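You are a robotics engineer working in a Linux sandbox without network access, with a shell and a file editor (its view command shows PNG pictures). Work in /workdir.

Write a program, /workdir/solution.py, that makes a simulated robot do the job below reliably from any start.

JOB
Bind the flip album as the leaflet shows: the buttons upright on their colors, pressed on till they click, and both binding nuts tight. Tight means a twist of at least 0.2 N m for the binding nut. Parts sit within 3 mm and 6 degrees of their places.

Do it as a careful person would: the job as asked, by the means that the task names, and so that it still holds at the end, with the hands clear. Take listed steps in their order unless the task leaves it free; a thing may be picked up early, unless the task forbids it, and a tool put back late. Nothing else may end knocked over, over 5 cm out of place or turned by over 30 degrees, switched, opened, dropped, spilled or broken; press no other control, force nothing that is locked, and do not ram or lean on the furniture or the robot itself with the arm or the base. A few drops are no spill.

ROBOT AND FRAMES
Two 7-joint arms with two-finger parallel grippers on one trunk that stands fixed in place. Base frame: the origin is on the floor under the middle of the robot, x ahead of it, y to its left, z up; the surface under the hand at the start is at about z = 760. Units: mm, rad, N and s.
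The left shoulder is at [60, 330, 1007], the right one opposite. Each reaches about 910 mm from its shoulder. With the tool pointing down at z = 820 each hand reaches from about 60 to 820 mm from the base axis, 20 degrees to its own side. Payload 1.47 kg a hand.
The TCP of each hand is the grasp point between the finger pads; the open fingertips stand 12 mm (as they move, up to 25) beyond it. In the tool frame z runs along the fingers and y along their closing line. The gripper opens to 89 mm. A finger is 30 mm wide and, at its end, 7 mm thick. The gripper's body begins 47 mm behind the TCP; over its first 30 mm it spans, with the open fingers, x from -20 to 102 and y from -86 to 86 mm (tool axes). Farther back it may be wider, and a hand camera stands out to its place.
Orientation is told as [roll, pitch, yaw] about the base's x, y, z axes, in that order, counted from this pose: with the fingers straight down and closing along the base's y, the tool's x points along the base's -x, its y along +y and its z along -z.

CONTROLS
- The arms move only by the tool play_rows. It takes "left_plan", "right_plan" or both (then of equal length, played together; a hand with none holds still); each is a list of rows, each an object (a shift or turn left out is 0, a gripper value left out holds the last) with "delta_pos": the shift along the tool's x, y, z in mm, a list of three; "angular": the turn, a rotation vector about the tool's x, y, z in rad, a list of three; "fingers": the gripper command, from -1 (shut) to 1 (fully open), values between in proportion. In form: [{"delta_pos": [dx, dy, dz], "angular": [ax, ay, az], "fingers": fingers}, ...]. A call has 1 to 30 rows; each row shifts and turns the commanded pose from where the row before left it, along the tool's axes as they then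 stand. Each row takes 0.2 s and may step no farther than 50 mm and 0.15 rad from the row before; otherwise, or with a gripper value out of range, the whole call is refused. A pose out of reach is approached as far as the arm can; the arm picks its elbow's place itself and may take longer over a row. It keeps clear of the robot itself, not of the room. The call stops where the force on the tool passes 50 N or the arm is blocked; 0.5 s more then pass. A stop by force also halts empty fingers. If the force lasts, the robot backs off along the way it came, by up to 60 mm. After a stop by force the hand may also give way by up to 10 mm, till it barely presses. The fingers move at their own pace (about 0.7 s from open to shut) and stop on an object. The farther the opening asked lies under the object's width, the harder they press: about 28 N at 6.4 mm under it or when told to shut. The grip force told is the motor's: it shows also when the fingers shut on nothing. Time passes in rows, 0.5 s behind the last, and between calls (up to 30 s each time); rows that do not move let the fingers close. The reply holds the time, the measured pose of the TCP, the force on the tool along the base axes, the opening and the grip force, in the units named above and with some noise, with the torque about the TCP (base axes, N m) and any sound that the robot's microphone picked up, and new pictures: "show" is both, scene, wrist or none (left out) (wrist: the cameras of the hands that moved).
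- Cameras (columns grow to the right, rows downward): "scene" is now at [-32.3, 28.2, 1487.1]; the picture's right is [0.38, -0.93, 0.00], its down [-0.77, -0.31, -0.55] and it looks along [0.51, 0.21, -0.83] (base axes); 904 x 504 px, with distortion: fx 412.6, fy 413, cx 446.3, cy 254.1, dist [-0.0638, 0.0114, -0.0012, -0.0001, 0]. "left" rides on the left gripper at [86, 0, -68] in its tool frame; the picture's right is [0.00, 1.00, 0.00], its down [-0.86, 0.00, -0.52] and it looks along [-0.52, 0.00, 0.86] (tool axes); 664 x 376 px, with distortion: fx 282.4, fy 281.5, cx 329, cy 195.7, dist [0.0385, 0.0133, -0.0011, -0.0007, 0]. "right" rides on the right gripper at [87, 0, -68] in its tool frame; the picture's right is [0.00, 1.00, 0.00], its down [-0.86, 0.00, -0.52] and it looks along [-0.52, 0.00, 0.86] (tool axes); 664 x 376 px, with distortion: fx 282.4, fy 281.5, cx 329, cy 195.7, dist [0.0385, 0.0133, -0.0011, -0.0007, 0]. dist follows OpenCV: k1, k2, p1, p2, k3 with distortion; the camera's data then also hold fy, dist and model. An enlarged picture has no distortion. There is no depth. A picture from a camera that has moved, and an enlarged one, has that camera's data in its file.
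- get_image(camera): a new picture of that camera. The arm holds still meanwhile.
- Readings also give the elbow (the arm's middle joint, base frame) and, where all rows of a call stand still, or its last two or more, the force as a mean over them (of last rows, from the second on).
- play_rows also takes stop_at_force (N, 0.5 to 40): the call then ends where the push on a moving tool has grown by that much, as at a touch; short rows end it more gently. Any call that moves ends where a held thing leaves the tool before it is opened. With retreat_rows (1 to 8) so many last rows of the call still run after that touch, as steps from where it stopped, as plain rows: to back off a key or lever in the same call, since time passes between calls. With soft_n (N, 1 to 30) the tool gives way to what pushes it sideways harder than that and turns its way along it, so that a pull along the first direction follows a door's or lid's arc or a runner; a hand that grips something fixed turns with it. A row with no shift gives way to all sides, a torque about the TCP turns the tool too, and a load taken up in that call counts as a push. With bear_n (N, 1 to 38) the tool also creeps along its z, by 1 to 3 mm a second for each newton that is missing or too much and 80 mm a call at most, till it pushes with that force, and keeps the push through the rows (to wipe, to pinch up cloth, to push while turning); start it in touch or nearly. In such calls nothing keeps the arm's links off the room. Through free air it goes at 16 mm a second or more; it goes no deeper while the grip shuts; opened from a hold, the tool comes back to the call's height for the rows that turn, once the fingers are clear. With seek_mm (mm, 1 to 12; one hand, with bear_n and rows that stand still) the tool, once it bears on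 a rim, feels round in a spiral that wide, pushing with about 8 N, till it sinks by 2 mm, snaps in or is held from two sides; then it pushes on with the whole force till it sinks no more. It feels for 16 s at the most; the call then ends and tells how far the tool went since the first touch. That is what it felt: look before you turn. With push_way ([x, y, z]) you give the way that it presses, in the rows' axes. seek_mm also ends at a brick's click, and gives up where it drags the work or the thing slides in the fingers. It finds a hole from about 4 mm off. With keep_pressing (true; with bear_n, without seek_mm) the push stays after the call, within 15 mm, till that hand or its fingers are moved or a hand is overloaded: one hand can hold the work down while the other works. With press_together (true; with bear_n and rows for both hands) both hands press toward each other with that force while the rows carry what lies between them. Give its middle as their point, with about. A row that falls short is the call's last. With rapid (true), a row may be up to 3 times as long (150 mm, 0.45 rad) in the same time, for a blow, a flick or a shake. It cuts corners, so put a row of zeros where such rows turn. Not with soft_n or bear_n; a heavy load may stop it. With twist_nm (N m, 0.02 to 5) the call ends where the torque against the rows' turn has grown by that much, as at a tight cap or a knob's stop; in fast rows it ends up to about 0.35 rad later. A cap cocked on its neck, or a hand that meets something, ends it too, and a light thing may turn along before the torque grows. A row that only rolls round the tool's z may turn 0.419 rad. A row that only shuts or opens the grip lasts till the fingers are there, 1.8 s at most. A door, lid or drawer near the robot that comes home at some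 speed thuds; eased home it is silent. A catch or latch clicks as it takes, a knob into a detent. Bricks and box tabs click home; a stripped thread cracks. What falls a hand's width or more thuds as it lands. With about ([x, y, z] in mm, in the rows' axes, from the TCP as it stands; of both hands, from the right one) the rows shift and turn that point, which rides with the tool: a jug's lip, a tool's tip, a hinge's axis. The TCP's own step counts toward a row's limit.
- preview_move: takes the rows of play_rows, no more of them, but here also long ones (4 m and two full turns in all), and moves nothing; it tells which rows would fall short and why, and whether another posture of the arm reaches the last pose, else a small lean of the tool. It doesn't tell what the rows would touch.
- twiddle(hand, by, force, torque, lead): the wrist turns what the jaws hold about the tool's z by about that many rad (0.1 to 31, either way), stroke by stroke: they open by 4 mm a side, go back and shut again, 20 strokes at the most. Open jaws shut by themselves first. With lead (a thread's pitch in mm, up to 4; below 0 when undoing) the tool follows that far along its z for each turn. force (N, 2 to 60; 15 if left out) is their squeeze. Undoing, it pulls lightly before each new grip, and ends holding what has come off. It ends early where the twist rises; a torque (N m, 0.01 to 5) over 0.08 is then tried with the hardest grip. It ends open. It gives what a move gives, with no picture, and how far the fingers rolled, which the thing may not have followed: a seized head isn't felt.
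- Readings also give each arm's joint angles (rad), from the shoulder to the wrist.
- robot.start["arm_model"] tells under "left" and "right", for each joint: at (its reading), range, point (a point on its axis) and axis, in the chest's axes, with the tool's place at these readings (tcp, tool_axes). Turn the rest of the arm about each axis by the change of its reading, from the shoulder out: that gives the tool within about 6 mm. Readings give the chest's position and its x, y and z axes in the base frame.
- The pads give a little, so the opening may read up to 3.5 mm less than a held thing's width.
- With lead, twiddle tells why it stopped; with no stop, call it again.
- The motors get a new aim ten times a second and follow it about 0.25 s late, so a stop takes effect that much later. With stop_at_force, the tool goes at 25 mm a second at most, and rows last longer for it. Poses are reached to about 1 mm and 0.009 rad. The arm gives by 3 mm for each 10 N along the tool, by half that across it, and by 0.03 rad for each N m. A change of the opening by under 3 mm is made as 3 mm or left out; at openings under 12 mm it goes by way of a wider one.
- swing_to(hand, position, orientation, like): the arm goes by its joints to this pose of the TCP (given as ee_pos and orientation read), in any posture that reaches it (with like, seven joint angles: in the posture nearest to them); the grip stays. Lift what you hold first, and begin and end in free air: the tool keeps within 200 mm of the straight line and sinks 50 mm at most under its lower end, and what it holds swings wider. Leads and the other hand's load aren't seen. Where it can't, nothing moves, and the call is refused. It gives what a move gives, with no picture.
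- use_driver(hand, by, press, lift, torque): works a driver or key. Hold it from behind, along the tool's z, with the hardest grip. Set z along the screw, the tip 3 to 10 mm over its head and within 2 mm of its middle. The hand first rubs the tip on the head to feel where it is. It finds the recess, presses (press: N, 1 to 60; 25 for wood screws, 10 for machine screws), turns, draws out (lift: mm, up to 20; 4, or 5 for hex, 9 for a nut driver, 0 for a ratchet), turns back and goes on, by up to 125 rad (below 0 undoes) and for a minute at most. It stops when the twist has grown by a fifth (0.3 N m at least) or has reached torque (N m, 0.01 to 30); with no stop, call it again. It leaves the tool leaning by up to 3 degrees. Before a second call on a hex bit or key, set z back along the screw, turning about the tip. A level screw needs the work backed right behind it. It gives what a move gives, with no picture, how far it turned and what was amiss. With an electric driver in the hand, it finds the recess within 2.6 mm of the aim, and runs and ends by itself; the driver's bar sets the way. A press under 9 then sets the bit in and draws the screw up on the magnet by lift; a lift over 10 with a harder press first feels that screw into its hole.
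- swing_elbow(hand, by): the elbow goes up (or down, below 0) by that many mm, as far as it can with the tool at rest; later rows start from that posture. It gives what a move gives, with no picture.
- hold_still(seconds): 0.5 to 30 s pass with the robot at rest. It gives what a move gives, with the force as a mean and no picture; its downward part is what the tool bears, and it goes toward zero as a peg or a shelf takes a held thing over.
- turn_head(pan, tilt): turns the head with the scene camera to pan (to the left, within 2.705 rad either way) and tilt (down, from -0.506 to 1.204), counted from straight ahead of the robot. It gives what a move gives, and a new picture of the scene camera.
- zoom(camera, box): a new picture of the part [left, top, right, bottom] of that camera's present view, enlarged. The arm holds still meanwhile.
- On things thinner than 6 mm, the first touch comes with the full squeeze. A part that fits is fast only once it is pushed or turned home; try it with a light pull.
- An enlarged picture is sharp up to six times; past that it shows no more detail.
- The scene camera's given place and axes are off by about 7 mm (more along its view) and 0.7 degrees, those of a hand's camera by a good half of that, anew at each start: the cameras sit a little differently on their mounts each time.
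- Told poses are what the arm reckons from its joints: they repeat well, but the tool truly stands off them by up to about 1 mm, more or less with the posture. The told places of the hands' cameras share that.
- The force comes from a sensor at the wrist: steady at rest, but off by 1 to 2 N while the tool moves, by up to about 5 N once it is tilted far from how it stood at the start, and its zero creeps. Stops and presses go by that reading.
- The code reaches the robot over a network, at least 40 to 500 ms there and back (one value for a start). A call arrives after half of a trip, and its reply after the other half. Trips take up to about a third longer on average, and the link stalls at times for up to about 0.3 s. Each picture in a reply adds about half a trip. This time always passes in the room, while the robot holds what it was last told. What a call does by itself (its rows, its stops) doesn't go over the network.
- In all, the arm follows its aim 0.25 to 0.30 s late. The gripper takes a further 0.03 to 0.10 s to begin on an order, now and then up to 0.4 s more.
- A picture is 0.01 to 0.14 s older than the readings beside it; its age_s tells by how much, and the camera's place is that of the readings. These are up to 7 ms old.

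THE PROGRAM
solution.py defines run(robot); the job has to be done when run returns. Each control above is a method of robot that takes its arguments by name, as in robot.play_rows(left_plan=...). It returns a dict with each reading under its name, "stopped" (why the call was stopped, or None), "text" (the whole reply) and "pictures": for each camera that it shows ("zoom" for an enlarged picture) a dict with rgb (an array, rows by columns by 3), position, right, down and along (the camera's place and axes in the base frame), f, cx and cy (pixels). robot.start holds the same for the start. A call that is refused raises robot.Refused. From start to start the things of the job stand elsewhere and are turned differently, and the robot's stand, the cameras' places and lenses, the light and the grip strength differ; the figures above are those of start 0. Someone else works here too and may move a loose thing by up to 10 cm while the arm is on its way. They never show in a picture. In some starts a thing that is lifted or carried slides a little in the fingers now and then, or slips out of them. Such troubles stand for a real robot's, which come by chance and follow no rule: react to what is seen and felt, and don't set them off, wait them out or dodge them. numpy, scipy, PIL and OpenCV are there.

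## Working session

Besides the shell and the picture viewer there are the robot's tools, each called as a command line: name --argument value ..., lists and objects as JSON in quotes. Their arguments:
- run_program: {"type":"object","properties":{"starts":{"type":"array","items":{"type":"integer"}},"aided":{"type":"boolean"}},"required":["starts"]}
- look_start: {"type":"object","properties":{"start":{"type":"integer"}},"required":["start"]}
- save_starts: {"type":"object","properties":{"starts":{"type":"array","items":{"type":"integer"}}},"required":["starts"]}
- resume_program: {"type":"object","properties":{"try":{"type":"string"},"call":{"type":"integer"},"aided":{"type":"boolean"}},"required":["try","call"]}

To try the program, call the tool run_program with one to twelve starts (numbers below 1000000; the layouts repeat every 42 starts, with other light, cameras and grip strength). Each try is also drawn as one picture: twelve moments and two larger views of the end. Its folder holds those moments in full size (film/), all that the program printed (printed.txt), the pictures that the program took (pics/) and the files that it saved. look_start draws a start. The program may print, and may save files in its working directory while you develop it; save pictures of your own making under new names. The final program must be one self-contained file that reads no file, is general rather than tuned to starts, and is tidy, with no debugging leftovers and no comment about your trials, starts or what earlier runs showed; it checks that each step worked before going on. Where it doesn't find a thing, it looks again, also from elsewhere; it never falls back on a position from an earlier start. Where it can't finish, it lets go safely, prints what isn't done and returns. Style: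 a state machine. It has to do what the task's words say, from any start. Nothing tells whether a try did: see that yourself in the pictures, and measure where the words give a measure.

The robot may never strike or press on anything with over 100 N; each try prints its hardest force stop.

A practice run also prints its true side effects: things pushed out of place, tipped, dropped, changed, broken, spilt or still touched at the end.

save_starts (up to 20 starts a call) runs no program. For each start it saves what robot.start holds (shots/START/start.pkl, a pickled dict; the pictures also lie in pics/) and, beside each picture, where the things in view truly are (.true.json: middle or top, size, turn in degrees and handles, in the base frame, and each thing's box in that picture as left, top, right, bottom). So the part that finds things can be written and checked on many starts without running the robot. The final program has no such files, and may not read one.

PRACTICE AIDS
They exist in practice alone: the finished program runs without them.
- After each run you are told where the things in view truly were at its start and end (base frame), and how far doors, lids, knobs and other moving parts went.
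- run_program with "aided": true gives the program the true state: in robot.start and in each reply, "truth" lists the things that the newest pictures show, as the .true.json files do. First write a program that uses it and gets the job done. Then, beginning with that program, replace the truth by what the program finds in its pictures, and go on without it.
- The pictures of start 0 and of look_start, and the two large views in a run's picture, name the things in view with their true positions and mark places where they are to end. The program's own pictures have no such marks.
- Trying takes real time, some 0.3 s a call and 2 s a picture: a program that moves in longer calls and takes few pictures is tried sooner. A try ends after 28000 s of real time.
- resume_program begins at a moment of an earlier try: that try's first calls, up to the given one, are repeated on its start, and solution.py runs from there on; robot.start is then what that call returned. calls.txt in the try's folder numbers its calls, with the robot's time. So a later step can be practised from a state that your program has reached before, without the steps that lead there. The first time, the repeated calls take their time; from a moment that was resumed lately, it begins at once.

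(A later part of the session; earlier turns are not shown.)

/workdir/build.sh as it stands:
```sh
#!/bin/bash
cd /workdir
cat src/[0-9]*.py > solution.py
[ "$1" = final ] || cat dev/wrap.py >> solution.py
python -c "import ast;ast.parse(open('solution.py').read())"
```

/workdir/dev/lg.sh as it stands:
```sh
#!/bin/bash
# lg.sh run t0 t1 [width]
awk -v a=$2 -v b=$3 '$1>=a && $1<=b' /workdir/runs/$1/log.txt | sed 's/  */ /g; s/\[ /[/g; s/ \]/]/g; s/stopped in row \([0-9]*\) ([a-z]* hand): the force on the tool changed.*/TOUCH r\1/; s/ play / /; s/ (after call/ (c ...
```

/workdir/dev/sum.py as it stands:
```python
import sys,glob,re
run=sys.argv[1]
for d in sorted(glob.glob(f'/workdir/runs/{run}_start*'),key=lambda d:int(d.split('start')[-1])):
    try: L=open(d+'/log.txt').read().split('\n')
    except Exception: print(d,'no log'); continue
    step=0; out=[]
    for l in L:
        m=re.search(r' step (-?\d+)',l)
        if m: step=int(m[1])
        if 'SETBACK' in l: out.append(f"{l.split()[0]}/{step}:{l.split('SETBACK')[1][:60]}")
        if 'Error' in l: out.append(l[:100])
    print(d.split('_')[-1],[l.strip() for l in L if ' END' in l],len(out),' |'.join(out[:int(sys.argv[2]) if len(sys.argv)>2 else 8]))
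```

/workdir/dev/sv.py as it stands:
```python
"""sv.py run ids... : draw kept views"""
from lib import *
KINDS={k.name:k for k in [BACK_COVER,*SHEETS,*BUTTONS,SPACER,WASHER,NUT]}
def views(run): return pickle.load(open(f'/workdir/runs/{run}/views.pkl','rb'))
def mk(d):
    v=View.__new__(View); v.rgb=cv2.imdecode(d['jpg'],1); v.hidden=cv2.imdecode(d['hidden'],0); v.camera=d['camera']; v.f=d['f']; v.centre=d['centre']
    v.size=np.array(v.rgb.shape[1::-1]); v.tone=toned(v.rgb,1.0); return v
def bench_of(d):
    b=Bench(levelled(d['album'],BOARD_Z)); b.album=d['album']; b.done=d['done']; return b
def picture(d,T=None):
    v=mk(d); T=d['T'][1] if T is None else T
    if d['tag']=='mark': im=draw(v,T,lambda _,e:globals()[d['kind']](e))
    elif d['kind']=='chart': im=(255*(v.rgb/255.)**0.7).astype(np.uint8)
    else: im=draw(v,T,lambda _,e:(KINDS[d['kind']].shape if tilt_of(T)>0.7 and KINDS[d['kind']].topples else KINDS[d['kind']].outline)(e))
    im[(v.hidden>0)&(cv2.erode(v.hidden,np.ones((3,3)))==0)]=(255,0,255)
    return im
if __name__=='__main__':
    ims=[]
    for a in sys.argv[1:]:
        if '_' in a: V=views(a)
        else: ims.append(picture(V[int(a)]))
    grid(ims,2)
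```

```bash
cd /workdir; dev/lg.sh 071_start225 410 540 200 | grep -v " c[0-9]* " | awk '{$1=$1};1' | cut -c1-190; python dev/sum.py 071 9 | grep 225 | cut -c330-600; dev/lg.sh 071_start222 1330 1431 170 | grep -E "twid|w 3[67]" | awk '{print $1,$3,$(NF-1),$NF}' | head -30 | tr '\n' ';'
```

```text
413.1 CHOOSE step 8 (c 238)
413.1 plan spacer left BIND gap 12 w 14 G [0. 0. 19.32] yaw 90.0 lean [0. 0.] tool [575.08 30.14 791.32] yaw -90.1 lean [0. 0.] goal [594.87 179.48 818.] yaw -179.9 lean [0. 0.] cpu 0.0
413.1 LOOK step 8 (c 238)
428.0 measure#46 spacer 0.94 shift [0.07 -0.29 0.] tilt 1 [575.15 29.8 772.] yaw 179.7 lean [0.8 0.]
428.0 CHOOSE step 8 (c 242)
428.0 plan spacer left BIND gap 12 w 14 G [0. 0. 19.32] yaw 90.0 lean [0. 0.] tool [575.15 29.77 791.23] yaw -90.3 lean [0. 0.] goal [594.87 179.48 818.] yaw -179.9 lean [0. 0.] cpu 0.0
428.0 PICK step 8 (c 242)
441.0 CARRY step 8 (c 248)
443.4 ALIGN step 8 (c 249)
443.4 measure#47 spacer 0.57 shift [0.05 -7.34 -5.49] turn [3.82 -0.03 0.59] [555.65 150.01 843.7] yaw -179.1 lean [-4.3 0.3]
443.4 !! SETBACK the spacer does not show clearly in the fingers
443.4 RECOVER step 8 (c 252)
443.4 CARRY step 8 (c 252)
446.5 ALIGN step 8 (c 253)
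446.5 measure#48 spacer 0.54 shift [0.63 -5.16 1.65] turn [-1. 0.05 -0.23] [556.43 151.99 850.74] yaw -179.9 lean [0.5 0.2]
446.5 !! SETBACK the spacer does not show clearly in the fingers
446.5 RECOVER step 8 (c 256)
446.5 CARRY step 8 (c 256)
449.7 ALIGN step 8 (c 257)
449.7 measure#49 spacer 0.54 shift [0.13 -9.17 -4.47] turn [3.26 0. 0.45] [555.73 147.97 845.91] yaw -179.2 lean [-3.7 0.3]
449.7 !! SETBACK the spacer does not show clearly in the fingers
449.7 RECOVER step 8 (c 260)
449.7 CARRY step 8 (c 260)
452.8 ALIGN step 8 (c 261)
452.8 measure#50 spacer 0.50 shift [0.17 -7.84 -3.71] turn [1.9 0.07 0.27] [551.57 146.83 846.27] yaw -179.5 lean [-2.3 0.2]
452.8 !! SETBACK the spacer does not show clearly in the fingers
452.8 RECOVER step 8 (c 264)
452.8 UNLOAD step 8 (c 264)
452.8 CARRY step 8 (c 264)
461.2 SET_DOWN step 8 (c 265)
468.9 CHOOSE step 8 (c 269)
468.9 plan spacer left BIND gap 6 w 14 G [0. 0. 19.32] yaw 90.0 lean [0. 0.] tool [565.41 330.15 791.32] yaw 89.9 lean [0. 0.] goal [594.87 179.48 818.] yaw 0.1 lean [0. 0.] cpu 0.0
468.9 LOOK step 8 (c 269)
470.7 measure#51 spacer 0.43 shift [0.1 14.42 -1.04] tilt 1 [565.51 344.61 770.96] yaw 0.6 lean [-0.8 -0.]
474.8 measure#52 spacer 0.46 shift [-20.35 14.13 -10.27] tilt 8 [545.49 344.29 761.7] yaw 0.6 lean [-0.2 8.3]
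474.8 !! SETBACK the spacer is not where it was seen
474.8 RECOVER step 8 (c 273)
474.8 SEARCH step 8 (c 273)
478.9 sightings#53 0 of 2 missing ['spacer']
514.9 sightings#56 1 of 2 missing ['spacer']
514.9 spacer 0.84 [-10.1 207.58 7.01] yaw 0.3 lean [-1.2 0.] tilt 1
518.8 measure#58 spacer 0.89 shift [-0.53 0.09 0.54] tilt 1 [564.84 388.39 772.51] yaw 0.5 lean [-1. -0.]
518.8 CHOOSE step 8 (c 279)
518.8 plan spacer left BIND gap 6 w 14 G [0. 0. 19.32] yaw 90.0 lean [0. 0.] tool [564.84 388.59 791.3] yaw 90.5 lean [0. 0.] goal [594.87 179.48 818.] yaw 0.1 lean [0. 0.] cpu 0.0
518.8 PICK step 8 (c 279)
531.5 CARRY step 8 (c 285)
534.5 ALIGN step 8 (c 286)
534.5 measure#59 spacer 0.91 shift [-0.01 0.56 -1.41] turn [0.18 0.26 0.08] [638.06 205.02 848.89] yaw 0.5 lean [-0.1 0.3]
534.5 mark#60 0.89 shift [0.48 -0.16 -0.]
534.5 mark#61 0.84 shift [0.61 -0.57 -0.]
534.5 album shift [0.32 -0.01 -0.56] [575.19 179.42 780.24] yaw 0.1 lean [0. 0.]
534.5 INSERT step 8 (c 291)
as slid in the fingers |1176.3/17: there is no way to pick up the nut
1364.4 twid asked for;1365.2 l Tz -0.01;1367.2 l Tz -0.01;1385.0 l Tz -0.02;1387.8 l Tz -0.01;1399.0 twid asked for;1399.8 l Tz -0.01;1400.7 l Tz -0.01;1418.5 l Tz -0.02;1421.3 l Tz -0.02;1422.3 l Tz -0.02;
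```

```bash
cd /workdir; dev/lg.sh 071_start225 385 430 200 | grep -v " c[0-9]* " | awk '{$1=$1};1' | cut -c1-190;  dev/lg.sh 071_start225 1130 1330 200 | grep -v " c[0-9]* " | awk '{$1=$1};1' | cut -c1-190; cd dev; python sv.py 071_start225 46 47 51 58
```

```text
386.7 measure#45 spacer 0.92 shift [1.01 0.04 -0.45] tilt 0 [663.91 -140.03 780.55] yaw -0.0 lean [0.2 0.1]
386.7 CHOOSE step 8 (c 227)
386.7 plan spacer right RELAY gap 12 w 14 G [0. 0. 19.32] yaw 90.0 lean [0. 0.] tool [663.9 -140.19 800.32] yaw 90.0 lean [0. 0.] goal [575.08 30.14 772.] yaw 179.9 lean [0. 0.] cpu 1.1
386.7 PICK step 8 (c 227)
400.0 CARRY step 8 (c 233)
405.8 SET_DOWN step 8 (c 234)
413.1 CHOOSE step 8 (c 238)
413.1 plan spacer left BIND gap 12 w 14 G [0. 0. 19.32] yaw 90.0 lean [0. 0.] tool [575.08 30.14 791.32] yaw -90.1 lean [0. 0.] goal [594.87 179.48 818.] yaw -179.9 lean [0. 0.] cpu 0.0
413.1 LOOK step 8 (c 238)
428.0 measure#46 spacer 0.94 shift [0.07 -0.29 0.] tilt 1 [575.15 29.8 772.] yaw 179.7 lean [0.8 0.]
428.0 CHOOSE step 8 (c 242)
428.0 plan spacer left BIND gap 12 w 14 G [0. 0. 19.32] yaw 90.0 lean [0. 0.] tool [575.15 29.77 791.23] yaw -90.3 lean [0. 0.] goal [594.87 179.48 818.] yaw -179.9 lean [0. 0.] cpu 0.0
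428.0 PICK step 8 (c 242)
1156.9 CHECK step 16 (c 567)
1158.8 measure#108 nut 0.93 shift [-0.33 0.2 1.93] turn [-0.17 0. -3.48] [595.78 219.2 843.52] yaw -3.5 lean [-0.2 0.]
1158.8 CHOOSE step 17 (c 569)
1158.8 plan nut right BIND gap 12 w 24.8 G [-9.64 0. 15.65] yaw 0.0 lean [0. -4.6] tool [707.7 -34.57 793.73] yaw -8.1 lean [-0.6 -4.5] goal [596.13 139. 841.6] yaw 15.0 lean [0. 0.] cpu 0.0
1158.8 LOOK step 17 (c 569)
1171.9 measure#109 nut 0.83 shift [9.04 0.36 0.86] tilt 180 [726.28 -35.57 760.94] yaw 0.0 lean [-153.1 94.6]
1171.9 CHOOSE step 17 (c 573)
1171.9 CHOOSE step 17 (c 573)
1171.9 plan nut right RELAY gap 12 w 12.0 G [-5.96 10.33 -36.33] yaw 120.0 lean [-131.1 -75.7] tool [714.84 -34.84 796.48] yaw -3.4 lean [-1.7 -28.6] goal [585.07 15.13 779.6] yaw 29.9 lean 
1171.9 LOOK step 17 (c 573)
1176.3 measure#110 nut 0.85 shift [-0.91 -0.42 0.25] tilt 180 [725.83 -35.97 760.39] yaw 0.0 lean [145.9 105.4]
1176.3 CHOOSE step 17 (c 575)
1176.3 CHOOSE step 17 (c 575)
1176.3 !! SETBACK there is no way to pick up the nut
1176.3 RECOVER step 17 (c 575)
1176.3 SEARCH step 17 (c 575)
1210.3 sightings#111 1 of 2 missing ['nut']
1210.3 nut 0.66 [152.81 -216.67 -9.75] yaw -82.9 lean [-3.8 180.] tilt 180
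1214.0 measure#113 nut 0.87 shift [0.19 -0.15 1.04] tilt 180 [726.7 -35.98 760.92] yaw 0.0 lean [-177.7 28.8]
1214.0 CHOOSE step 17 (c 579)
1214.0 plan nut right RELAY gap 12 w 12.0 G [-11.52 3.09 -36.33] yaw 165.0 lean [-39.2 -146.2] tool [714.93 -35.47 796.46] yaw -3.4 lean [-1.7 -28.6] goal [495.16 105.23 779.6] yaw 149.9 lea
1214.0 PICK step 17 (c 579)
1230.2 CARRY step 17 (c 585)
1234.5 SET_DOWN step 17 (c 586)
1242.0 CHOOSE step 17 (c 590)
1242.0 plan nut right RELAY gap 12 w 24.8 G [-18.53 4.96 5.98] yaw 165.0 lean [-15.9 -59.3] tool [490.94 109.46 797.62] yaw -45.1 lean [-20.3 -20.2] goal [655.2 135.05 785.54] yaw 119.9 lean
1242.0 LOOK step 17 (c 590)
1245.5 measure#114 nut 0.80 shift [-0.12 0.42 0.19] tilt 90 [495.15 105.75 778.62] yaw 134.0 lean [-64.7 -62.5]
1245.5 CHOOSE step 17 (c 592)
1245.5 plan nut right RELAY gap 12 w 24.8 G [-19.18 0. 5.98] yaw 180.0 lean [-0. -61.4] tool [491.05 110. 797.55] yaw -46.0 lean [-20.6 -19.9] goal [575.12 60.14 785.54] yaw 119.9 lean [0. 0
1245.5 PICK step 17 (c 592)
1260.9 CARRY step 17 (c 598)
1264.6 SET_DOWN step 17 (c 599)
1272.8 CHOOSE step 17 (c 603)
1272.8 plan nut left BIND gap 12 w 24.8 G [0. 0. 16.35] yaw 0.0 lean [0. 0.] tool [575.12 60.14 800.35] yaw 119.9 lean [0. 0.] goal [596.13 139. 842.2] yaw -45.0 lean [0. 0.] cpu 0.1
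1272.8 LOOK step 17 (c 603)
1287.0 measure#115 nut 0.92 shift [0.54 -0.46 -0.74] tilt 0 [575.67 59.7 783.26] yaw 123.6 lean [-0.1 0.]
1287.0 CHOOSE step 17 (c 607)
1287.0 plan nut left BIND gap 12 w 24.8 G [0. 0. 16.35] yaw 0.0 lean [0. 0.] tool [575.78 59.5 800.23] yaw 123.6 lean [0. 0.] goal [596.13 139. 842.2] yaw -45.0 lean [0. 0.] cpu 0.0
1287.0 PICK step 17 (c 607)
1301.0 CARRY step 17 (c 613)
1306.9 ALIGN step 17 (c 614)
1306.9 measure#116 nut 0.91 shift [0.17 -0.13 0.24] turn [0.11 -0.03 0.27] [616.13 139.16 861.92] yaw -45.3 lean [0.1 -0.3]
1306.9 mark#117 0.86 shift [-0.84 0.47 -0.]
1306.9 album shift [-0.84 0.47 -0.] [575.28 179.46 780.8] yaw 0.0 lean [0. 0.]
1306.9 INSERT step 17 (c 616)
1315.4 START_NUT step 17 (c 620)
1325.0 TIGHTEN step 17 (c 623)
```

View /workdir/pics/m.png

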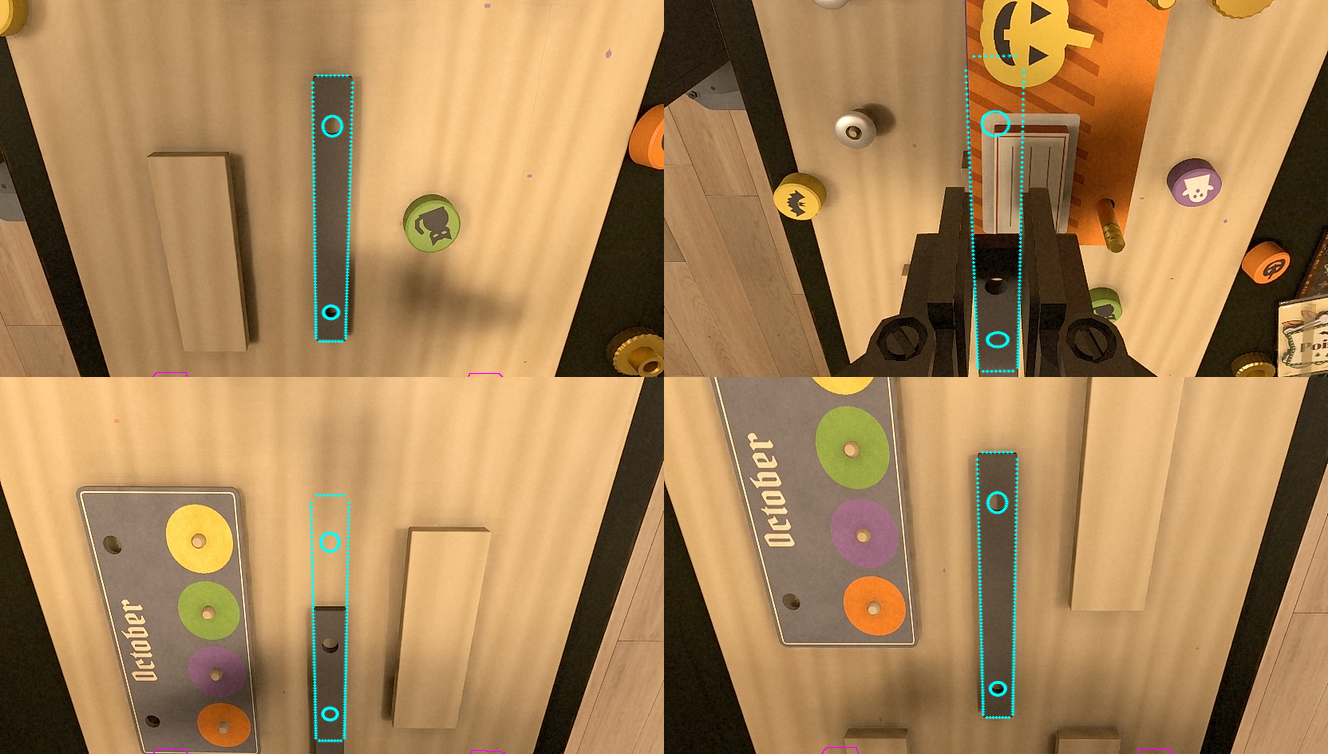

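```bash
cd /workdir; cp -r src dev/src_071; ./build.sh final; wc -l solution.py; awk 'length>132' solution.py | wc -l; grep -nE "truth|pickle|open\(|import time|traceback|RESUME" solution.py | wc -l; grep -n "#" solution.py | grep -iE "start[s ]+[0-9]|trial|earlier|practice|run [0-9]" ; tail -4 solution.py; md5sum solution.py
```

```text
2198 solution.py
0
0


def run(robot):
    Job(robot).run()
c6acbcca7ca1d027da0bdb55f14f0f18  solution.py
```

run_program --starts '[30,31,32,33,34,35,36,37,38,39,40,41]' --aided false

```text
start 30: the program ran to its end; ended at 1261 s after 578 calls; force stops 0; side effects: none; picture: runs/072_start30/film.png
truly, at the start (base frame, mm): spacer strip middle [337.0, -240.0, 778.0], turned -90.0 degrees; green album page middle [373.0, 245.0, 779.0], turned -90.0 degrees; spacer strip middle [381.0, -240.0, 778.0], turned -90.0 degrees; cream album page middle [477.0, 400.0, 779.0], turned -90.0 degrees; spacer strip middle [425.0, -240.0, 778.0], turned -90.0 degrees; purple album page middle [373.0, -85.0, 779.0], turned -90.0 degrees; spacer strip middle [469.0, -240.0, 778.0], turned -90.0 degrees; orange album page middle [373.0, 400.0, 779.0], turned -90.0 degrees; spacer strip middle [513.0, -240.0, 778.0], turned -90.0 degrees; album front cover middle [477.0, 245.0, 778.0], turned -90.0 degrees; washer middle [345.0, 110.0, 776.0], turned -90.0 degrees; washer middle [345.0, 50.0, 776.0], turned -90.0 degrees; pumpkin button middle [528.0, -330.0, 769.0], turned -14.0 degrees; ghost button middle [478.0, -148.0, 771.0], turned -177.0 degrees; cat button middle [553.0, -241.0, 765.0], turned 177.0 degrees; bat button middle [543.0, -30.0, 770.0], turned 41.0 degrees
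truly, at the end (base frame, mm): spacer strip middle [445.0, 79.0, 816.0], turned -90.0 degrees; green album page middle [425.0, 80.0, 791.0], turned -90.0 degrees; spacer strip middle [445.0, 80.0, 800.0], turned -90.0 degrees; cream album page middle [425.0, 80.0, 799.0], turned -90.0 degrees; spacer strip middle [446.0, 79.0, 784.0], turned -91.0 degrees; purple album page middle [425.0, 80.0, 807.0], turned -90.0 degrees; spacer strip middle [445.0, 80.0, 792.0], turned -90.0 degrees; orange album page middle [425.0, 79.0, 815.0], turned -90.0 degrees; spacer strip middle [445.0, 79.0, 808.0], turned -90.0 degrees; album front cover middle [425.0, 80.0, 822.0], turned -91.0 degrees; washer middle [445.0, 119.0, 823.0], turned -39.0 degrees; washer middle [445.0, 40.0, 823.0], turned 52.0 degrees; pumpkin button middle [413.0, 122.0, 827.0], turned -91.0 degrees; ghost button middle [412.0, 94.0, 827.0], turned -90.0 degrees; cat button middle [412.0, 66.0, 827.0], turned -91.0 degrees; bat button middle [411.0, 38.0, 827.0], turned -90.0 degrees
Setback: the bat button is not where it was seen.
Setback: the button has slid in the fingers.
The album is bound.

start 31: the program ran to its end; ended at 1395 s after 617 calls; force stops 0; side effects: none; picture: runs/072_start31/film.png
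truly, at the start (base frame, mm): spacer strip middle [387.0, -190.0, 778.0], turned -90.0 degrees; green album page middle [423.0, 295.0, 779.0], turned -90.0 degrees; spacer strip middle [431.0, -190.0, 778.0], turned -90.0 degrees; cream album page middle [527.0, 450.0, 779.0], turned -90.0 degrees; spacer strip middle [475.0, -190.0, 778.0], turned -90.0 degrees; purple album page middle [423.0, -35.0, 779.0], turned -90.0 degrees; spacer strip middle [519.0, -190.0, 778.0], turned -90.0 degrees; orange album page middle [423.0, 450.0, 779.0], turned -90.0 degrees; spacer strip middle [563.0, -190.0, 778.0], turned -90.0 degrees; album front cover middle [527.0, 295.0, 778.0], turned -90.0 degrees; washer middle [395.0, 160.0, 776.0], turned -90.0 degrees; washer middle [395.0, 100.0, 776.0], turned -90.0 degrees; pumpkin button middle [510.0, 32.0, 771.0], turned 149.0 degrees; ghost button middle [601.0, -188.0, 768.0], turned -88.0 degrees; cat button middle [543.0, -45.0, 771.0], turned 165.0 degrees; bat button middle [490.0, -23.0, 771.0], turned 49.0 degrees
truly, at the end (base frame, mm): spacer strip middle [495.0, 130.0, 816.0], turned -91.0 degrees; green album page middle [475.0, 131.0, 791.0], turned -91.0 degrees; spacer strip middle [495.0, 131.0, 800.0], turned -91.0 degrees; cream album page middle [475.0, 131.0, 799.0], turned -91.0 degrees; spacer strip middle [495.0, 131.0, 784.0], turned -91.0 degrees; purple album page middle [475.0, 131.0, 807.0], turned -91.0 degrees; spacer strip middle [495.0, 130.0, 792.0], turned -91.0 degrees; orange album page middle [475.0, 131.0, 815.0], turned -91.0 degrees; spacer strip middle [495.0, 131.0, 808.0], turned -91.0 degrees; album front cover middle [475.0, 131.0, 822.0], turned -91.0 degrees; washer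 middle [496.0, 171.0, 823.0], turned 14.0 degrees; washer middle [495.0, 90.0, 823.0], turned -54.0 degrees; pumpkin button middle [463.0, 173.0, 827.0], turned -91.0 degrees; ghost button middle [463.0, 145.0, 827.0], turned -91.0 degrees; cat button middle [462.0, 117.0, 827.0], turned -91.0 degrees; bat button middle [462.0, 89.0, 827.0], turned -91.0 degrees
Setback: the fingers did not get hold of the pumpkin button.
Setback: the pumpkin button is not where it was seen.
The album is bound.

start 32: the program ran to its end; ended at 1643 s after 675 calls; force stops 0; side effects: none; picture: runs/072_start32/film.png
truly, at the start (base frame, mm): spacer strip middle [537.0, -140.0, 778.0], turned -90.0 degrees; green album page middle [573.0, 345.0, 779.0], turned -90.0 degrees; spacer strip middle [581.0, -140.0, 778.0], turned -90.0 degrees; cream album page middle [677.0, 500.0, 779.0], turned -90.0 degrees; spacer strip middle [625.0, -140.0, 778.0], turned -90.0 degrees; purple album page middle [573.0, 15.0, 779.0], turned -90.0 degrees; spacer strip middle [669.0, -140.0, 778.0], turned -90.0 degrees; orange album page middle [573.0, 500.0, 779.0], turned -90.0 degrees; spacer strip middle [713.0, -140.0, 778.0], turned -90.0 degrees; album front cover middle [677.0, 345.0, 778.0], turned -90.0 degrees; washer middle [545.0, 210.0, 776.0], turned -90.0 degrees; washer middle [545.0, 150.0, 776.0], turned -90.0 degrees; pumpkin button middle [653.0, 27.0, 771.0], turned 74.0 degrees; ghost button middle [718.0, 148.0, 771.0], turned 102.0 degrees; cat button middle [655.0, -35.0, 771.0], turned 32.0 degrees; bat button middle [733.0, -19.0, 771.0], turned 41.0 degrees
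truly, at the end (base frame, mm): spacer strip middle [645.0, 180.0, 792.0], turned -91.0 degrees; green album page middle [625.0, 180.0, 791.0], turned -91.0 degrees; spacer strip middle [646.0, 179.0, 784.0], turned -90.0 degrees; cream album page middle [626.0, 180.0, 799.0], turned -91.0 degrees; spacer strip middle [646.0, 179.0, 800.0], turned 89.0 degrees; purple album page middle [625.0, 180.0, 807.0], turned -91.0 degrees; spacer strip middle [645.0, 180.0, 808.0], turned 89.0 degrees; orange album page middle [625.0, 180.0, 815.0], turned -91.0 degrees; spacer strip middle [645.0, 180.0, 816.0], turned 89.0 degrees; album front cover middle [626.0, 180.0, 822.0], turned -91.0 degrees; washer middle [645.0, 220.0, 823.0], turned 59.0 degrees; washer middle [645.0, 139.0, 823.0], turned -98.0 degrees; pumpkin button middle [613.0, 222.0, 826.0], turned -91.0 degrees; ghost button middle [613.0, 194.0, 826.0], turned -91.0 degrees; cat button middle [613.0, 166.0, 826.0], turned -90.0 degrees; bat button middle [612.0, 138.0, 826.0], turned -91.0 degrees
Setback: the spacer slipped out of the fingers.
The album is bound.

start 33: the program ran to its end; ended at 1147 s after 543 calls; force stops 0; side effects: none; picture: runs/072_start33/film.png
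truly, at the start (base frame, mm): spacer strip middle [337.0, -290.0, 778.0], turned -90.0 degrees; green album page middle [373.0, 195.0, 779.0], turned -90.0 degrees; spacer strip middle [381.0, -290.0, 778.0], turned -90.0 degrees; cream album page middle [477.0, 350.0, 779.0], turned -90.0 degrees; spacer strip middle [425.0, -290.0, 778.0], turned -90.0 degrees; purple album page middle [373.0, -135.0, 779.0], turned -90.0 degrees; spacer strip middle [469.0, -290.0, 778.0], turned -90.0 degrees; orange album page middle [373.0, 350.0, 779.0], turned -90.0 degrees; spacer strip middle [513.0, -290.0, 778.0], turned -90.0 degrees; album front cover middle [477.0, 195.0, 778.0], turned -90.0 degrees; washer middle [345.0, 60.0, 776.0], turned -90.0 degrees; washer middle [345.0, 0.0, 776.0], turned -90.0 degrees; pumpkin button middle [515.0, -183.0, 771.0], turned -122.0 degrees; ghost button middle [551.0, -382.0, 765.0], turned -13.0 degrees; cat button middle [538.0, 13.0, 771.0], turned 103.0 degrees; bat button middle [303.0, 26.0, 769.0], turned -60.0 degrees
truly, at the end (base frame, mm): green album page middle [424.0, 31.0, 791.0], turned -90.0 degrees; spacer strip middle [445.0, 30.0, 800.0], turned -90.0 degrees; cream album page middle [425.0, 30.0, 799.0], turned -90.0 degrees; spacer strip middle [444.0, 31.0, 784.0], turned -90.0 degrees; purple album page middle [425.0, 31.0, 807.0], turned -90.0 degrees; spacer strip middle [445.0, 31.0, 792.0], turned -90.0 degrees; orange album page middle [425.0, 30.0, 815.0], turned -90.0 degrees; spacer strip middle [445.0, 30.0, 808.0], turned -90.0 degrees; album front cover middle [425.0, 30.0, 822.0], turned -90.0 degrees; washer middle [445.0, 70.0, 823.0], turned -34.0 degrees; washer middle [444.0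, -9.0, 823.0], turned -41.0 degrees; pumpkin button middle [412.0, 72.0, 827.0], turned -91.0 degrees; ghost button middle [412.0, 44.0, 827.0], turned -90.0 degrees; cat button middle [412.0, 16.0, 827.0], turned -90.0 degrees; bat button middle [412.0, -12.0, 827.0], turned -91.0 degrees; binding nut middle [445.0, 71.0, 834.0], turned 36.0 degrees
The album is bound.

start 34: the program ran to its end; ended at 1118 s after 534 calls; force stops 0; side effects: none; picture: runs/072_start34/film.png
truly, at the start (base frame, mm): spacer strip middle [387.0, -190.0, 778.0], turned -90.0 degrees; green album page middle [423.0, 295.0, 779.0], turned -90.0 degrees; spacer strip middle [431.0, -190.0, 778.0], turned -90.0 degrees; cream album page middle [527.0, 450.0, 779.0], turned -90.0 degrees; spacer strip middle [475.0, -190.0, 778.0], turned -90.0 degrees; purple album page middle [423.0, -35.0, 779.0], turned -90.0 degrees; spacer strip middle [519.0, -190.0, 778.0], turned -90.0 degrees; orange album page middle [423.0, 450.0, 779.0], turned -90.0 degrees; spacer strip middle [563.0, -190.0, 778.0], turned -90.0 degrees; album front cover middle [527.0, 295.0, 778.0], turned -90.0 degrees; washer middle [395.0, 160.0, 776.0], turned -90.0 degrees; washer middle [395.0, 100.0, 776.0], turned -90.0 degrees; pumpkin button middle [609.0, 123.0, 765.0], turned 84.0 degrees; ghost button middle [489.0, -19.0, 771.0], turned -45.0 degrees; cat button middle [562.0, -283.0, 768.0], turned -63.0 degrees; bat button middle [601.0, 213.0, 765.0], turned -76.0 degrees
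truly, at the end (base frame, mm): spacer strip middle [495.0, 130.0, 816.0], turned -91.0 degrees; green album page middle [475.0, 131.0, 791.0], turned -90.0 degrees; spacer strip middle [495.0, 130.0, 800.0], turned -90.0 degrees; cream album page middle [475.0, 131.0, 799.0], turned -90.0 degrees; spacer strip middle [495.0, 130.0, 784.0], turned -90.0 degrees; purple album page middle [475.0, 130.0, 807.0], turned -91.0 degrees; spacer strip middle [495.0, 130.0, 792.0], turned -90.0 degrees; orange album page middle [475.0, 130.0, 815.0], turned -91.0 degrees; spacer strip middle [495.0, 130.0, 808.0], turned -91.0 degrees; album front cover middle [475.0, 131.0, 822.0], turned -91.0 degrees; washer middle [495.0, 170.0, 823.0], turned -68.0 degrees; washer middle [495.0, 90.0, 823.0], turned -128.0 degrees; pumpkin button middle [462.0, 173.0, 827.0], turned -91.0 degrees; ghost button middle [462.0, 145.0, 827.0], turned -91.0 degrees; cat button middle [462.0, 117.0, 827.0], turned -90.0 degrees; bat button middle [461.0, 89.0, 827.0], turned -90.0 degrees
The album is bound.

start 35: the program ran to its end; ended at 1315 s after 588 calls; force stops 0; side effects: none; picture: runs/072_start35/film.png
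truly, at the start (base frame, mm): spacer strip middle [487.0, -240.0, 778.0], turned -90.0 degrees; green album page middle [523.0, 245.0, 779.0], turned -90.0 degrees; spacer strip middle [531.0, -240.0, 778.0], turned -90.0 degrees; cream album page middle [627.0, 400.0, 779.0], turned -90.0 degrees; spacer strip middle [575.0, -240.0, 778.0], turned -90.0 degrees; purple album page middle [523.0, -85.0, 779.0], turned -90.0 degrees; spacer strip middle [619.0, -240.0, 778.0], turned -90.0 degrees; orange album page middle [523.0, 400.0, 779.0], turned -90.0 degrees; spacer strip middle [663.0, -240.0, 778.0], turned -90.0 degrees; album front cover middle [627.0, 245.0, 778.0], turned -90.0 degrees; washer middle [495.0, 110.0, 776.0], turned -90.0 degrees; washer middle [495.0, 50.0, 776.0], turned -90.0 degrees; pumpkin button middle [604.0, -154.0, 771.0], turned 56.0 degrees; ghost button middle [696.0, -156.0, 769.0], turned 66.0 degrees; cat button middle [704.0, -45.0, 765.0], turned -61.0 degrees; bat button middle [596.0, -8.0, 771.0], turned -101.0 degrees
truly, at the end (base frame, mm): spacer strip middle [595.0, 80.0, 816.0], turned -91.0 degrees; green album page middle [575.0, 80.0, 791.0], turned -91.0 degrees; spacer strip middle [594.0, 80.0, 800.0], turned -91.0 degrees; cream album page middle [574.0, 80.0, 799.0], turned -91.0 degrees; spacer strip middle [595.0, 81.0, 784.0], turned -90.0 degrees; purple album page middle [574.0, 81.0, 807.0], turned -91.0 degrees; spacer strip middle [595.0, 80.0, 792.0], turned -91.0 degrees; orange album page middle [574.0, 80.0, 815.0], turned -91.0 degrees; spacer strip middle [594.0, 80.0, 808.0], turned -91.0 degrees; album front cover middle [574.0, 80.0, 822.0], turned -91.0 degrees; washer middle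 [595.0, 120.0, 823.0], turned 4.0 degrees; washer middle [594.0, 40.0, 823.0], turned 44.0 degrees; pumpkin button middle [562.0, 122.0, 827.0], turned -91.0 degrees; ghost button middle [562.0, 94.0, 827.0], turned -91.0 degrees; cat button middle [561.0, 66.0, 826.0], turned -91.0 degrees; bat button middle [561.0, 38.0, 826.0], turned -91.0 degrees
Setback: the spacer slipped out of the fingers.
Setback: the fingers did not get hold of the bat button.
Setback: the bat button is not where it was seen.
The album is bound.

start 36: the program ran to its end; ended at 1490 s after 608 calls; force stops 0; side effects: none; picture: runs/072_start36/film.png
truly, at the start (base frame, mm): spacer strip middle [387.0, -140.0, 778.0], turned -90.0 degrees; green album page middle [423.0, 345.0, 779.0], turned -90.0 degrees; spacer strip middle [431.0, -140.0, 778.0], turned -90.0 degrees; cream album page middle [527.0, 500.0, 779.0], turned -90.0 degrees; spacer strip middle [475.0, -140.0, 778.0], turned -90.0 degrees; purple album page middle [423.0, 15.0, 779.0], turned -90.0 degrees; spacer strip middle [519.0, -140.0, 778.0], turned -90.0 degrees; orange album page middle [423.0, 500.0, 779.0], turned -90.0 degrees; spacer strip middle [563.0, -140.0, 778.0], turned -90.0 degrees; album front cover middle [527.0, 345.0, 778.0], turned -90.0 degrees; washer middle [395.0, 210.0, 776.0], turned -90.0 degrees; washer middle [395.0, 150.0, 776.0], turned -90.0 degrees; pumpkin button middle [550.0, 155.0, 771.0], turned -102.0 degrees; ghost button middle [498.0, 94.0, 771.0], turned -143.0 degrees; cat button middle [597.0, 118.0, 768.0], turned 34.0 degrees; bat button middle [357.0, 272.0, 770.0], turned -31.0 degrees
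truly, at the end (base frame, mm): spacer strip middle [496.0, 180.0, 816.0], turned -90.0 degrees; green album page middle [476.0, 180.0, 791.0], turned -90.0 degrees; spacer strip middle [495.0, 180.0, 800.0], turned -90.0 degrees; cream album page middle [475.0, 180.0, 799.0], turned -90.0 degrees; spacer strip middle [496.0, 181.0, 784.0], turned -90.0 degrees; purple album page middle [475.0, 180.0, 807.0], turned -90.0 degrees; spacer strip middle [496.0, 180.0, 792.0], turned -90.0 degrees; orange album page middle [476.0, 180.0, 815.0], turned -90.0 degrees; spacer strip middle [495.0, 181.0, 808.0], turned -90.0 degrees; album front cover middle [476.0, 180.0, 822.0], turned -90.0 degrees; washer middle [496.0, 220.0, 823.0], turned 47.0 degrees; washer middle [495.0, 140.0, 823.0], turned 48.0 degrees; pumpkin button middle [463.0, 222.0, 827.0], turned -90.0 degrees; ghost button middle [463.0, 194.0, 827.0], turned -90.0 degrees; cat button middle [463.0, 166.0, 827.0], turned -91.0 degrees; bat button middle [462.0, 138.0, 827.0], turned -90.0 degrees
Setback: the cream page slipped out of the fingers.
Setback: the nut slipped out of the fingers.
The album is bound.

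start 37: the program ran to its end; ended at 1320 s after 603 calls; force stops 0; side effects: none; picture: runs/072_start37/film.png
truly, at the start (base frame, mm): spacer strip middle [387.0, -140.0, 778.0], turned -90.0 degrees; green album page middle [423.0, 345.0, 779.0], turned -90.0 degrees; spacer strip middle [431.0, -140.0, 778.0], turned -90.0 degrees; cream album page middle [527.0, 500.0, 779.0], turned -90.0 degrees; spacer strip middle [475.0, -140.0, 778.0], turned -90.0 degrees; purple album page middle [423.0, 15.0, 779.0], turned -90.0 degrees; spacer strip middle [519.0, -140.0, 778.0], turned -90.0 degrees; orange album page middle [423.0, 500.0, 779.0], turned -90.0 degrees; spacer strip middle [563.0, -140.0, 778.0], turned -90.0 degrees; album front cover middle [527.0, 345.0, 778.0], turned -90.0 degrees; washer middle [395.0, 210.0, 776.0], turned -90.0 degrees; washer middle [395.0, 150.0, 776.0], turned -90.0 degrees; pumpkin button middle [495.0, 79.0, 771.0], turned 71.0 degrees; ghost button middle [597.0, 93.0, 769.0], turned 111.0 degrees; cat button middle [485.0, 8.0, 771.0], turned 121.0 degrees; bat button middle [351.0, 86.0, 768.0], turned 95.0 degrees
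truly, at the end (base frame, mm): spacer strip middle [495.0, 179.0, 816.0], turned -91.0 degrees; green album page middle [475.0, 180.0, 791.0], turned -91.0 degrees; spacer strip middle [495.0, 179.0, 800.0], turned -90.0 degrees; cream album page middle [475.0, 180.0, 799.0], turned -90.0 degrees; spacer strip middle [496.0, 180.0, 784.0], turned -90.0 degrees; purple album page middle [475.0, 180.0, 807.0], turned -90.0 degrees; spacer strip middle [495.0, 179.0, 792.0], turned -91.0 degrees; orange album page middle [475.0, 180.0, 815.0], turned -91.0 degrees; spacer strip middle [495.0, 179.0, 808.0], turned -90.0 degrees; album front cover middle [475.0, 180.0, 822.0], turned -90.0 degrees; washer middle [495.0, 220.0, 823.0], turned 50.0 degrees; washer middle [495.0, 140.0, 823.0], turned 29.0 degrees; pumpkin button middle [462.0, 222.0, 827.0], turned -90.0 degrees; ghost button middle [462.0, 194.0, 827.0], turned -90.0 degrees; cat button middle [462.0, 166.0, 827.0], turned -90.0 degrees; bat button middle [462.0, 138.0, 827.0], turned -91.0 degrees
Setback: the front cover slipped out of the fingers.
The album is bound.

start 38: the program ran to its end; ended at 1222 s after 546 calls; force stops 0; side effects: none; picture: runs/072_start38/film.png
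truly, at the start (base frame, mm): spacer strip middle [437.0, -290.0, 778.0], turned -90.0 degrees; green album page middle [473.0, 195.0, 779.0], turned -90.0 degrees; spacer strip middle [481.0, -290.0, 778.0], turned -90.0 degrees; cream album page middle [577.0, 350.0, 779.0], turned -90.0 degrees; spacer strip middle [525.0, -290.0, 778.0], turned -90.0 degrees; purple album page middle [473.0, -135.0, 779.0], turned -90.0 degrees; spacer strip middle [569.0, -290.0, 778.0], turned -90.0 degrees; orange album page middle [473.0, 350.0, 779.0], turned -90.0 degrees; spacer strip middle [613.0, -290.0, 778.0], turned -90.0 degrees; album front cover middle [577.0, 195.0, 778.0], turned -90.0 degrees; washer middle [445.0, 60.0, 776.0], turned -90.0 degrees; washer middle [445.0, 0.0, 776.0], turned -90.0 degrees; pumpkin button middle [620.0, -10.0, 771.0], turned -89.0 degrees; ghost button middle [645.0, -132.0, 769.0], turned 72.0 degrees; cat button middle [636.0, -191.0, 771.0], turned 150.0 degrees; bat button middle [403.0, -170.0, 768.0], turned 119.0 degrees
truly, at the end (base frame, mm): spacer strip middle [545.0, 31.0, 816.0], turned -90.0 degrees; green album page middle [525.0, 31.0, 791.0], turned -90.0 degrees; spacer strip middle [545.0, 31.0, 800.0], turned -90.0 degrees; cream album page middle [525.0, 31.0, 799.0], turned -90.0 degrees; spacer strip middle [545.0, 31.0, 784.0], turned -90.0 degrees; purple album page middle [524.0, 31.0, 807.0], turned -90.0 degrees; spacer strip middle [545.0, 31.0, 792.0], turned -90.0 degrees; orange album page middle [525.0, 31.0, 815.0], turned -90.0 degrees; spacer strip middle [544.0, 31.0, 808.0], turned -90.0 degrees; album front cover middle [525.0, 31.0, 822.0], turned -90.0 degrees; washer middle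 [545.0, 70.0, 823.0], turned 97.0 degrees; washer middle [544.0, -9.0, 823.0], turned -66.0 degrees; pumpkin button middle [512.0, 73.0, 827.0], turned -91.0 degrees; ghost button middle [512.0, 45.0, 826.0], turned -90.0 degrees; cat button middle [512.0, 17.0, 826.0], turned -90.0 degrees; bat button middle [512.0, -11.0, 826.0], turned -90.0 degrees
Setback: the nut slipped out of the fingers.
The album is bound.

start 39: the program ran to its end; ended at 1345 s after 576 calls; force stops 0; side effects: none; picture: runs/072_start39/film.png
truly, at the start (base frame, mm): spacer strip middle [437.0, -140.0, 778.0], turned -90.0 degrees; green album page middle [473.0, 345.0, 779.0], turned -90.0 degrees; spacer strip middle [481.0, -140.0, 778.0], turned -90.0 degrees; cream album page middle [577.0, 500.0, 779.0], turned -90.0 degrees; spacer strip middle [525.0, -140.0, 778.0], turned -90.0 degrees; purple album page middle [473.0, 15.0, 779.0], turned -90.0 degrees; spacer strip middle [569.0, -140.0, 778.0], turned -90.0 degrees; orange album page middle [473.0, 500.0, 779.0], turned -90.0 degrees; spacer strip middle [613.0, -140.0, 778.0], turned -90.0 degrees; album front cover middle [577.0, 345.0, 778.0], turned -90.0 degrees; washer middle [445.0, 210.0, 776.0], turned -90.0 degrees; washer middle [445.0, 150.0, 776.0], turned -90.0 degrees; pumpkin button middle [617.0, 38.0, 771.0], turned -13.0 degrees; ghost button middle [550.0, 14.0, 771.0], turned 178.0 degrees; cat button middle [653.0, -148.0, 765.0], turned 155.0 degrees; bat button middle [647.0, 208.0, 769.0], turned -130.0 degrees
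truly, at the end (base frame, mm): spacer strip middle [545.0, 180.0, 816.0], turned -91.0 degrees; green album page middle [525.0, 180.0, 791.0], turned -91.0 degrees; spacer strip middle [545.0, 180.0, 800.0], turned -91.0 degrees; cream album page middle [525.0, 180.0, 799.0], turned -91.0 degrees; spacer strip middle [546.0, 180.0, 784.0], turned -90.0 degrees; purple album page middle [525.0, 180.0, 807.0], turned -91.0 degrees; spacer strip middle [545.0, 180.0, 792.0], turned -91.0 degrees; orange album page middle [525.0, 180.0, 815.0], turned -91.0 degrees; spacer strip middle [545.0, 180.0, 808.0], turned -91.0 degrees; album front cover middle [525.0, 180.0, 822.0], turned -91.0 degrees; washer middle [546.0, 219.0, 823.0], turned 50.0 degrees; washer middle [545.0, 139.0, 823.0], turned 51.0 degrees; pumpkin button middle [513.0, 222.0, 827.0], turned -92.0 degrees; ghost button middle [513.0, 194.0, 827.0], turned -91.0 degrees; cat button middle [512.0, 166.0, 827.0], turned -91.0 degrees; bat button middle [512.0, 138.0, 827.0], turned -91.0 degrees
The album is bound.

start 40: the program ran to its end; ended at 1295 s after 581 calls; force stops 0; side effects: none; picture: runs/072_start40/film.png
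truly, at the start (base frame, mm): spacer strip middle [487.0, -190.0, 778.0], turned -90.0 degrees; green album page middle [523.0, 295.0, 779.0], turned -90.0 degrees; spacer strip middle [531.0, -190.0, 778.0], turned -90.0 degrees; cream album page middle [627.0, 450.0, 779.0], turned -90.0 degrees; spacer strip middle [575.0, -190.0, 778.0], turned -90.0 degrees; purple album page middle [523.0, -35.0, 779.0], turned -90.0 degrees; spacer strip middle [619.0, -190.0, 778.0], turned -90.0 degrees; orange album page middle [523.0, 450.0, 779.0], turned -90.0 degrees; spacer strip middle [663.0, -190.0, 778.0], turned -90.0 degrees; album front cover middle [627.0, 295.0, 778.0], turned -90.0 degrees; washer middle [495.0, 160.0, 776.0], turned -90.0 degrees; washer middle [495.0, 100.0, 776.0], turned -90.0 degrees; pumpkin button middle [664.0, -65.0, 771.0], turned 97.0 degrees; ghost button middle [455.0, -54.0, 769.0], turned 21.0 degrees; cat button middle [631.0, 23.0, 771.0], turned 99.0 degrees; bat button middle [591.0, 45.0, 771.0], turned -164.0 degrees
truly, at the end (base frame, mm): spacer strip middle [595.0, 130.0, 816.0], turned -91.0 degrees; green album page middle [575.0, 130.0, 791.0], turned -91.0 degrees; spacer strip middle [595.0, 130.0, 800.0], turned -91.0 degrees; cream album page middle [575.0, 131.0, 799.0], turned -91.0 degrees; spacer strip middle [595.0, 130.0, 784.0], turned 89.0 degrees; purple album page middle [575.0, 131.0, 807.0], turned -91.0 degrees; spacer strip middle [595.0, 130.0, 792.0], turned 89.0 degrees; orange album page middle [575.0, 131.0, 815.0], turned -91.0 degrees; spacer strip middle [595.0, 131.0, 808.0], turned 89.0 degrees; album front cover middle [575.0, 130.0, 822.0], turned -91.0 degrees; washer middle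 [596.0, 170.0, 823.0], turned 49.0 degrees; washer middle [594.0, 91.0, 823.0], turned -29.0 degrees; pumpkin button middle [563.0, 172.0, 826.0], turned -91.0 degrees; ghost button middle [562.0, 144.0, 826.0], turned -91.0 degrees; cat button middle [562.0, 116.0, 826.0], turned -91.0 degrees; bat button middle [562.0, 88.0, 826.0], turned -91.0 degrees
The album is bound.

start 41: the program ran to its end; ended at 1546 s after 679 calls; force stops 0; side effects: none; picture: runs/072_start41/film.png
truly, at the start (base frame, mm): spacer strip middle [537.0, -190.0, 778.0], turned -90.0 degrees; green album page middle [573.0, 295.0, 779.0], turned -90.0 degrees; spacer strip middle [581.0, -190.0, 778.0], turned -90.0 degrees; cream album page middle [677.0, 450.0, 779.0], turned -90.0 degrees; spacer strip middle [625.0, -190.0, 778.0], turned -90.0 degrees; purple album page middle [573.0, -35.0, 779.0], turned -90.0 degrees; spacer strip middle [669.0, -190.0, 778.0], turned -90.0 degrees; orange album page middle [573.0, 450.0, 779.0], turned -90.0 degrees; spacer strip middle [713.0, -190.0, 778.0], turned -90.0 degrees; album front cover middle [677.0, 295.0, 778.0], turned -90.0 degrees; washer middle [545.0, 160.0, 776.0], turned -90.0 degrees; washer middle [545.0, 100.0, 776.0], turned -90.0 degrees; pumpkin button middle [703.0, 136.0, 771.0], turned 81.0 degrees; ghost button middle [513.0, 122.0, 771.0], turned -92.0 degrees; cat button middle [735.0, -98.0, 771.0], turned -16.0 degrees; bat button middle [751.0, -53.0, 768.0], turned -51.0 degrees
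truly, at the end (base frame, mm): spacer strip middle [645.0, 128.0, 792.0], turned -91.0 degrees; green album page middle [625.0, 129.0, 791.0], turned -91.0 degrees; spacer strip middle [645.0, 129.0, 784.0], turned 89.0 degrees; cream album page middle [625.0, 128.0, 799.0], turned -91.0 degrees; spacer strip middle [645.0, 128.0, 800.0], turned -91.0 degrees; purple album page middle [625.0, 128.0, 807.0], turned -91.0 degrees; spacer strip middle [645.0, 128.0, 808.0], turned -91.0 degrees; orange album page middle [624.0, 128.0, 815.0], turned -91.0 degrees; spacer strip middle [644.0, 128.0, 816.0], turned 89.0 degrees; album front cover middle [625.0, 128.0, 822.0], turned -90.0 degrees; washer middle [645.0, 168.0, 823.0], turned 51.0 degrees; washer middle [645.0, 88.0, 823.0], turned -73.0 degrees; pumpkin button middle [612.0, 170.0, 827.0], turned -89.0 degrees; ghost button middle [612.0, 142.0, 827.0], turned -89.0 degrees; cat button middle [612.0, 114.0, 826.0], turned -90.0 degrees; bat button middle [612.0, 86.0, 826.0], turned -91.0 degrees
Setback: the fingers met something over the spacer.
Setback: the spacer is not where it was seen.
The album is bound.
```

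```bash
cd /workdir; md5sum solution.py; ls runs | tail -15; ls runs/072_start33 runs/072_start33/pics | head -120; tail -20 runs/072_start33/printed.txt
```

```text
c6acbcca7ca1d027da0bdb55f14f0f18  solution.py
071_start227
071_start228
071_start229
072_start30
072_start31
072_start32
072_start33
072_start34
072_start35
072_start36
072_start37
072_start38
072_start39
072_start40
072_start41
runs/072_start33:
calls.txt
film
film.png
pics
printed.txt
solution.py

runs/072_start33/pics:
000_left.json
000_left.png
000_right.json
000_right.png
000_scene.json
000_scene.png
006_scene.json
006_scene.png
007_zoom.json
007_zoom.png
008_zoom.json
008_zoom.png
009_zoom.json
009_zoom.png
010_zoom.json
010_zoom.png
014_zoom.json
014_zoom.png
016_zoom.json
016_zoom.png
018_zoom.json
018_zoom.png
021_zoom.json
021_zoom.png
028_zoom.json
028_zoom.png
030_zoom.json
030_zoom.png
032_zoom.json
032_zoom.png
035_zoom.json
035_zoom.png
045_zoom.json
045_zoom.png
046_zoom.json
046_zoom.png
047_zoom.json
047_zoom.png
048_zoom.json
048_zoom.png
049_zoom.json
049_zoom.png
062_zoom.json
062_zoom.png
064_zoom.json
064_zoom.png
074_zoom.json
074_zoom.png
075_zoom.json
075_zoom.png
077_zoom.json
077_zoom.png
078_zoom.json
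078_zoom.png
079_zoom.json
079_zoom.png
091_zoom.json
091_zoom.png
094_zoom.json
094_zoom.png
104_zoom.json
104_zoom.png
105_zoom.json
105_zoom.png
106_zoom.json
106_zoom.png
107_zoom.json
107_zoom.png
108_zoom.json
108_zoom.png
120_zoom.json
120_zoom.png
122_zoom.json
122_zoom.png
124_zoom.json
124_zoom.png
129_zoom.json
129_zoom.png
139_zoom.json
139_zoom.png
140_zoom.json
140_zoom.png
141_zoom.json
141_zoom.png
142_zoom.json
142_zoom.png
143_zoom.json
143_zoom.png
154_zoom.json
154_zoom.png
157_zoom.json
157_zoom.png
166_zoom.json
166_zoom.png
167_zoom.json
167_zoom.png
168_zoom.json
168_zoom.png
169_zoom.json
169_zoom.png
170_zoom.json
170_zoom.png
181_zoom.json
181_zoom.png
184_zoom.json
184_zoom.png
193_zoom.json
193_zoom.png
194_zoom.json
194_zoom.png
195_zoom.json
The album is bound.
```

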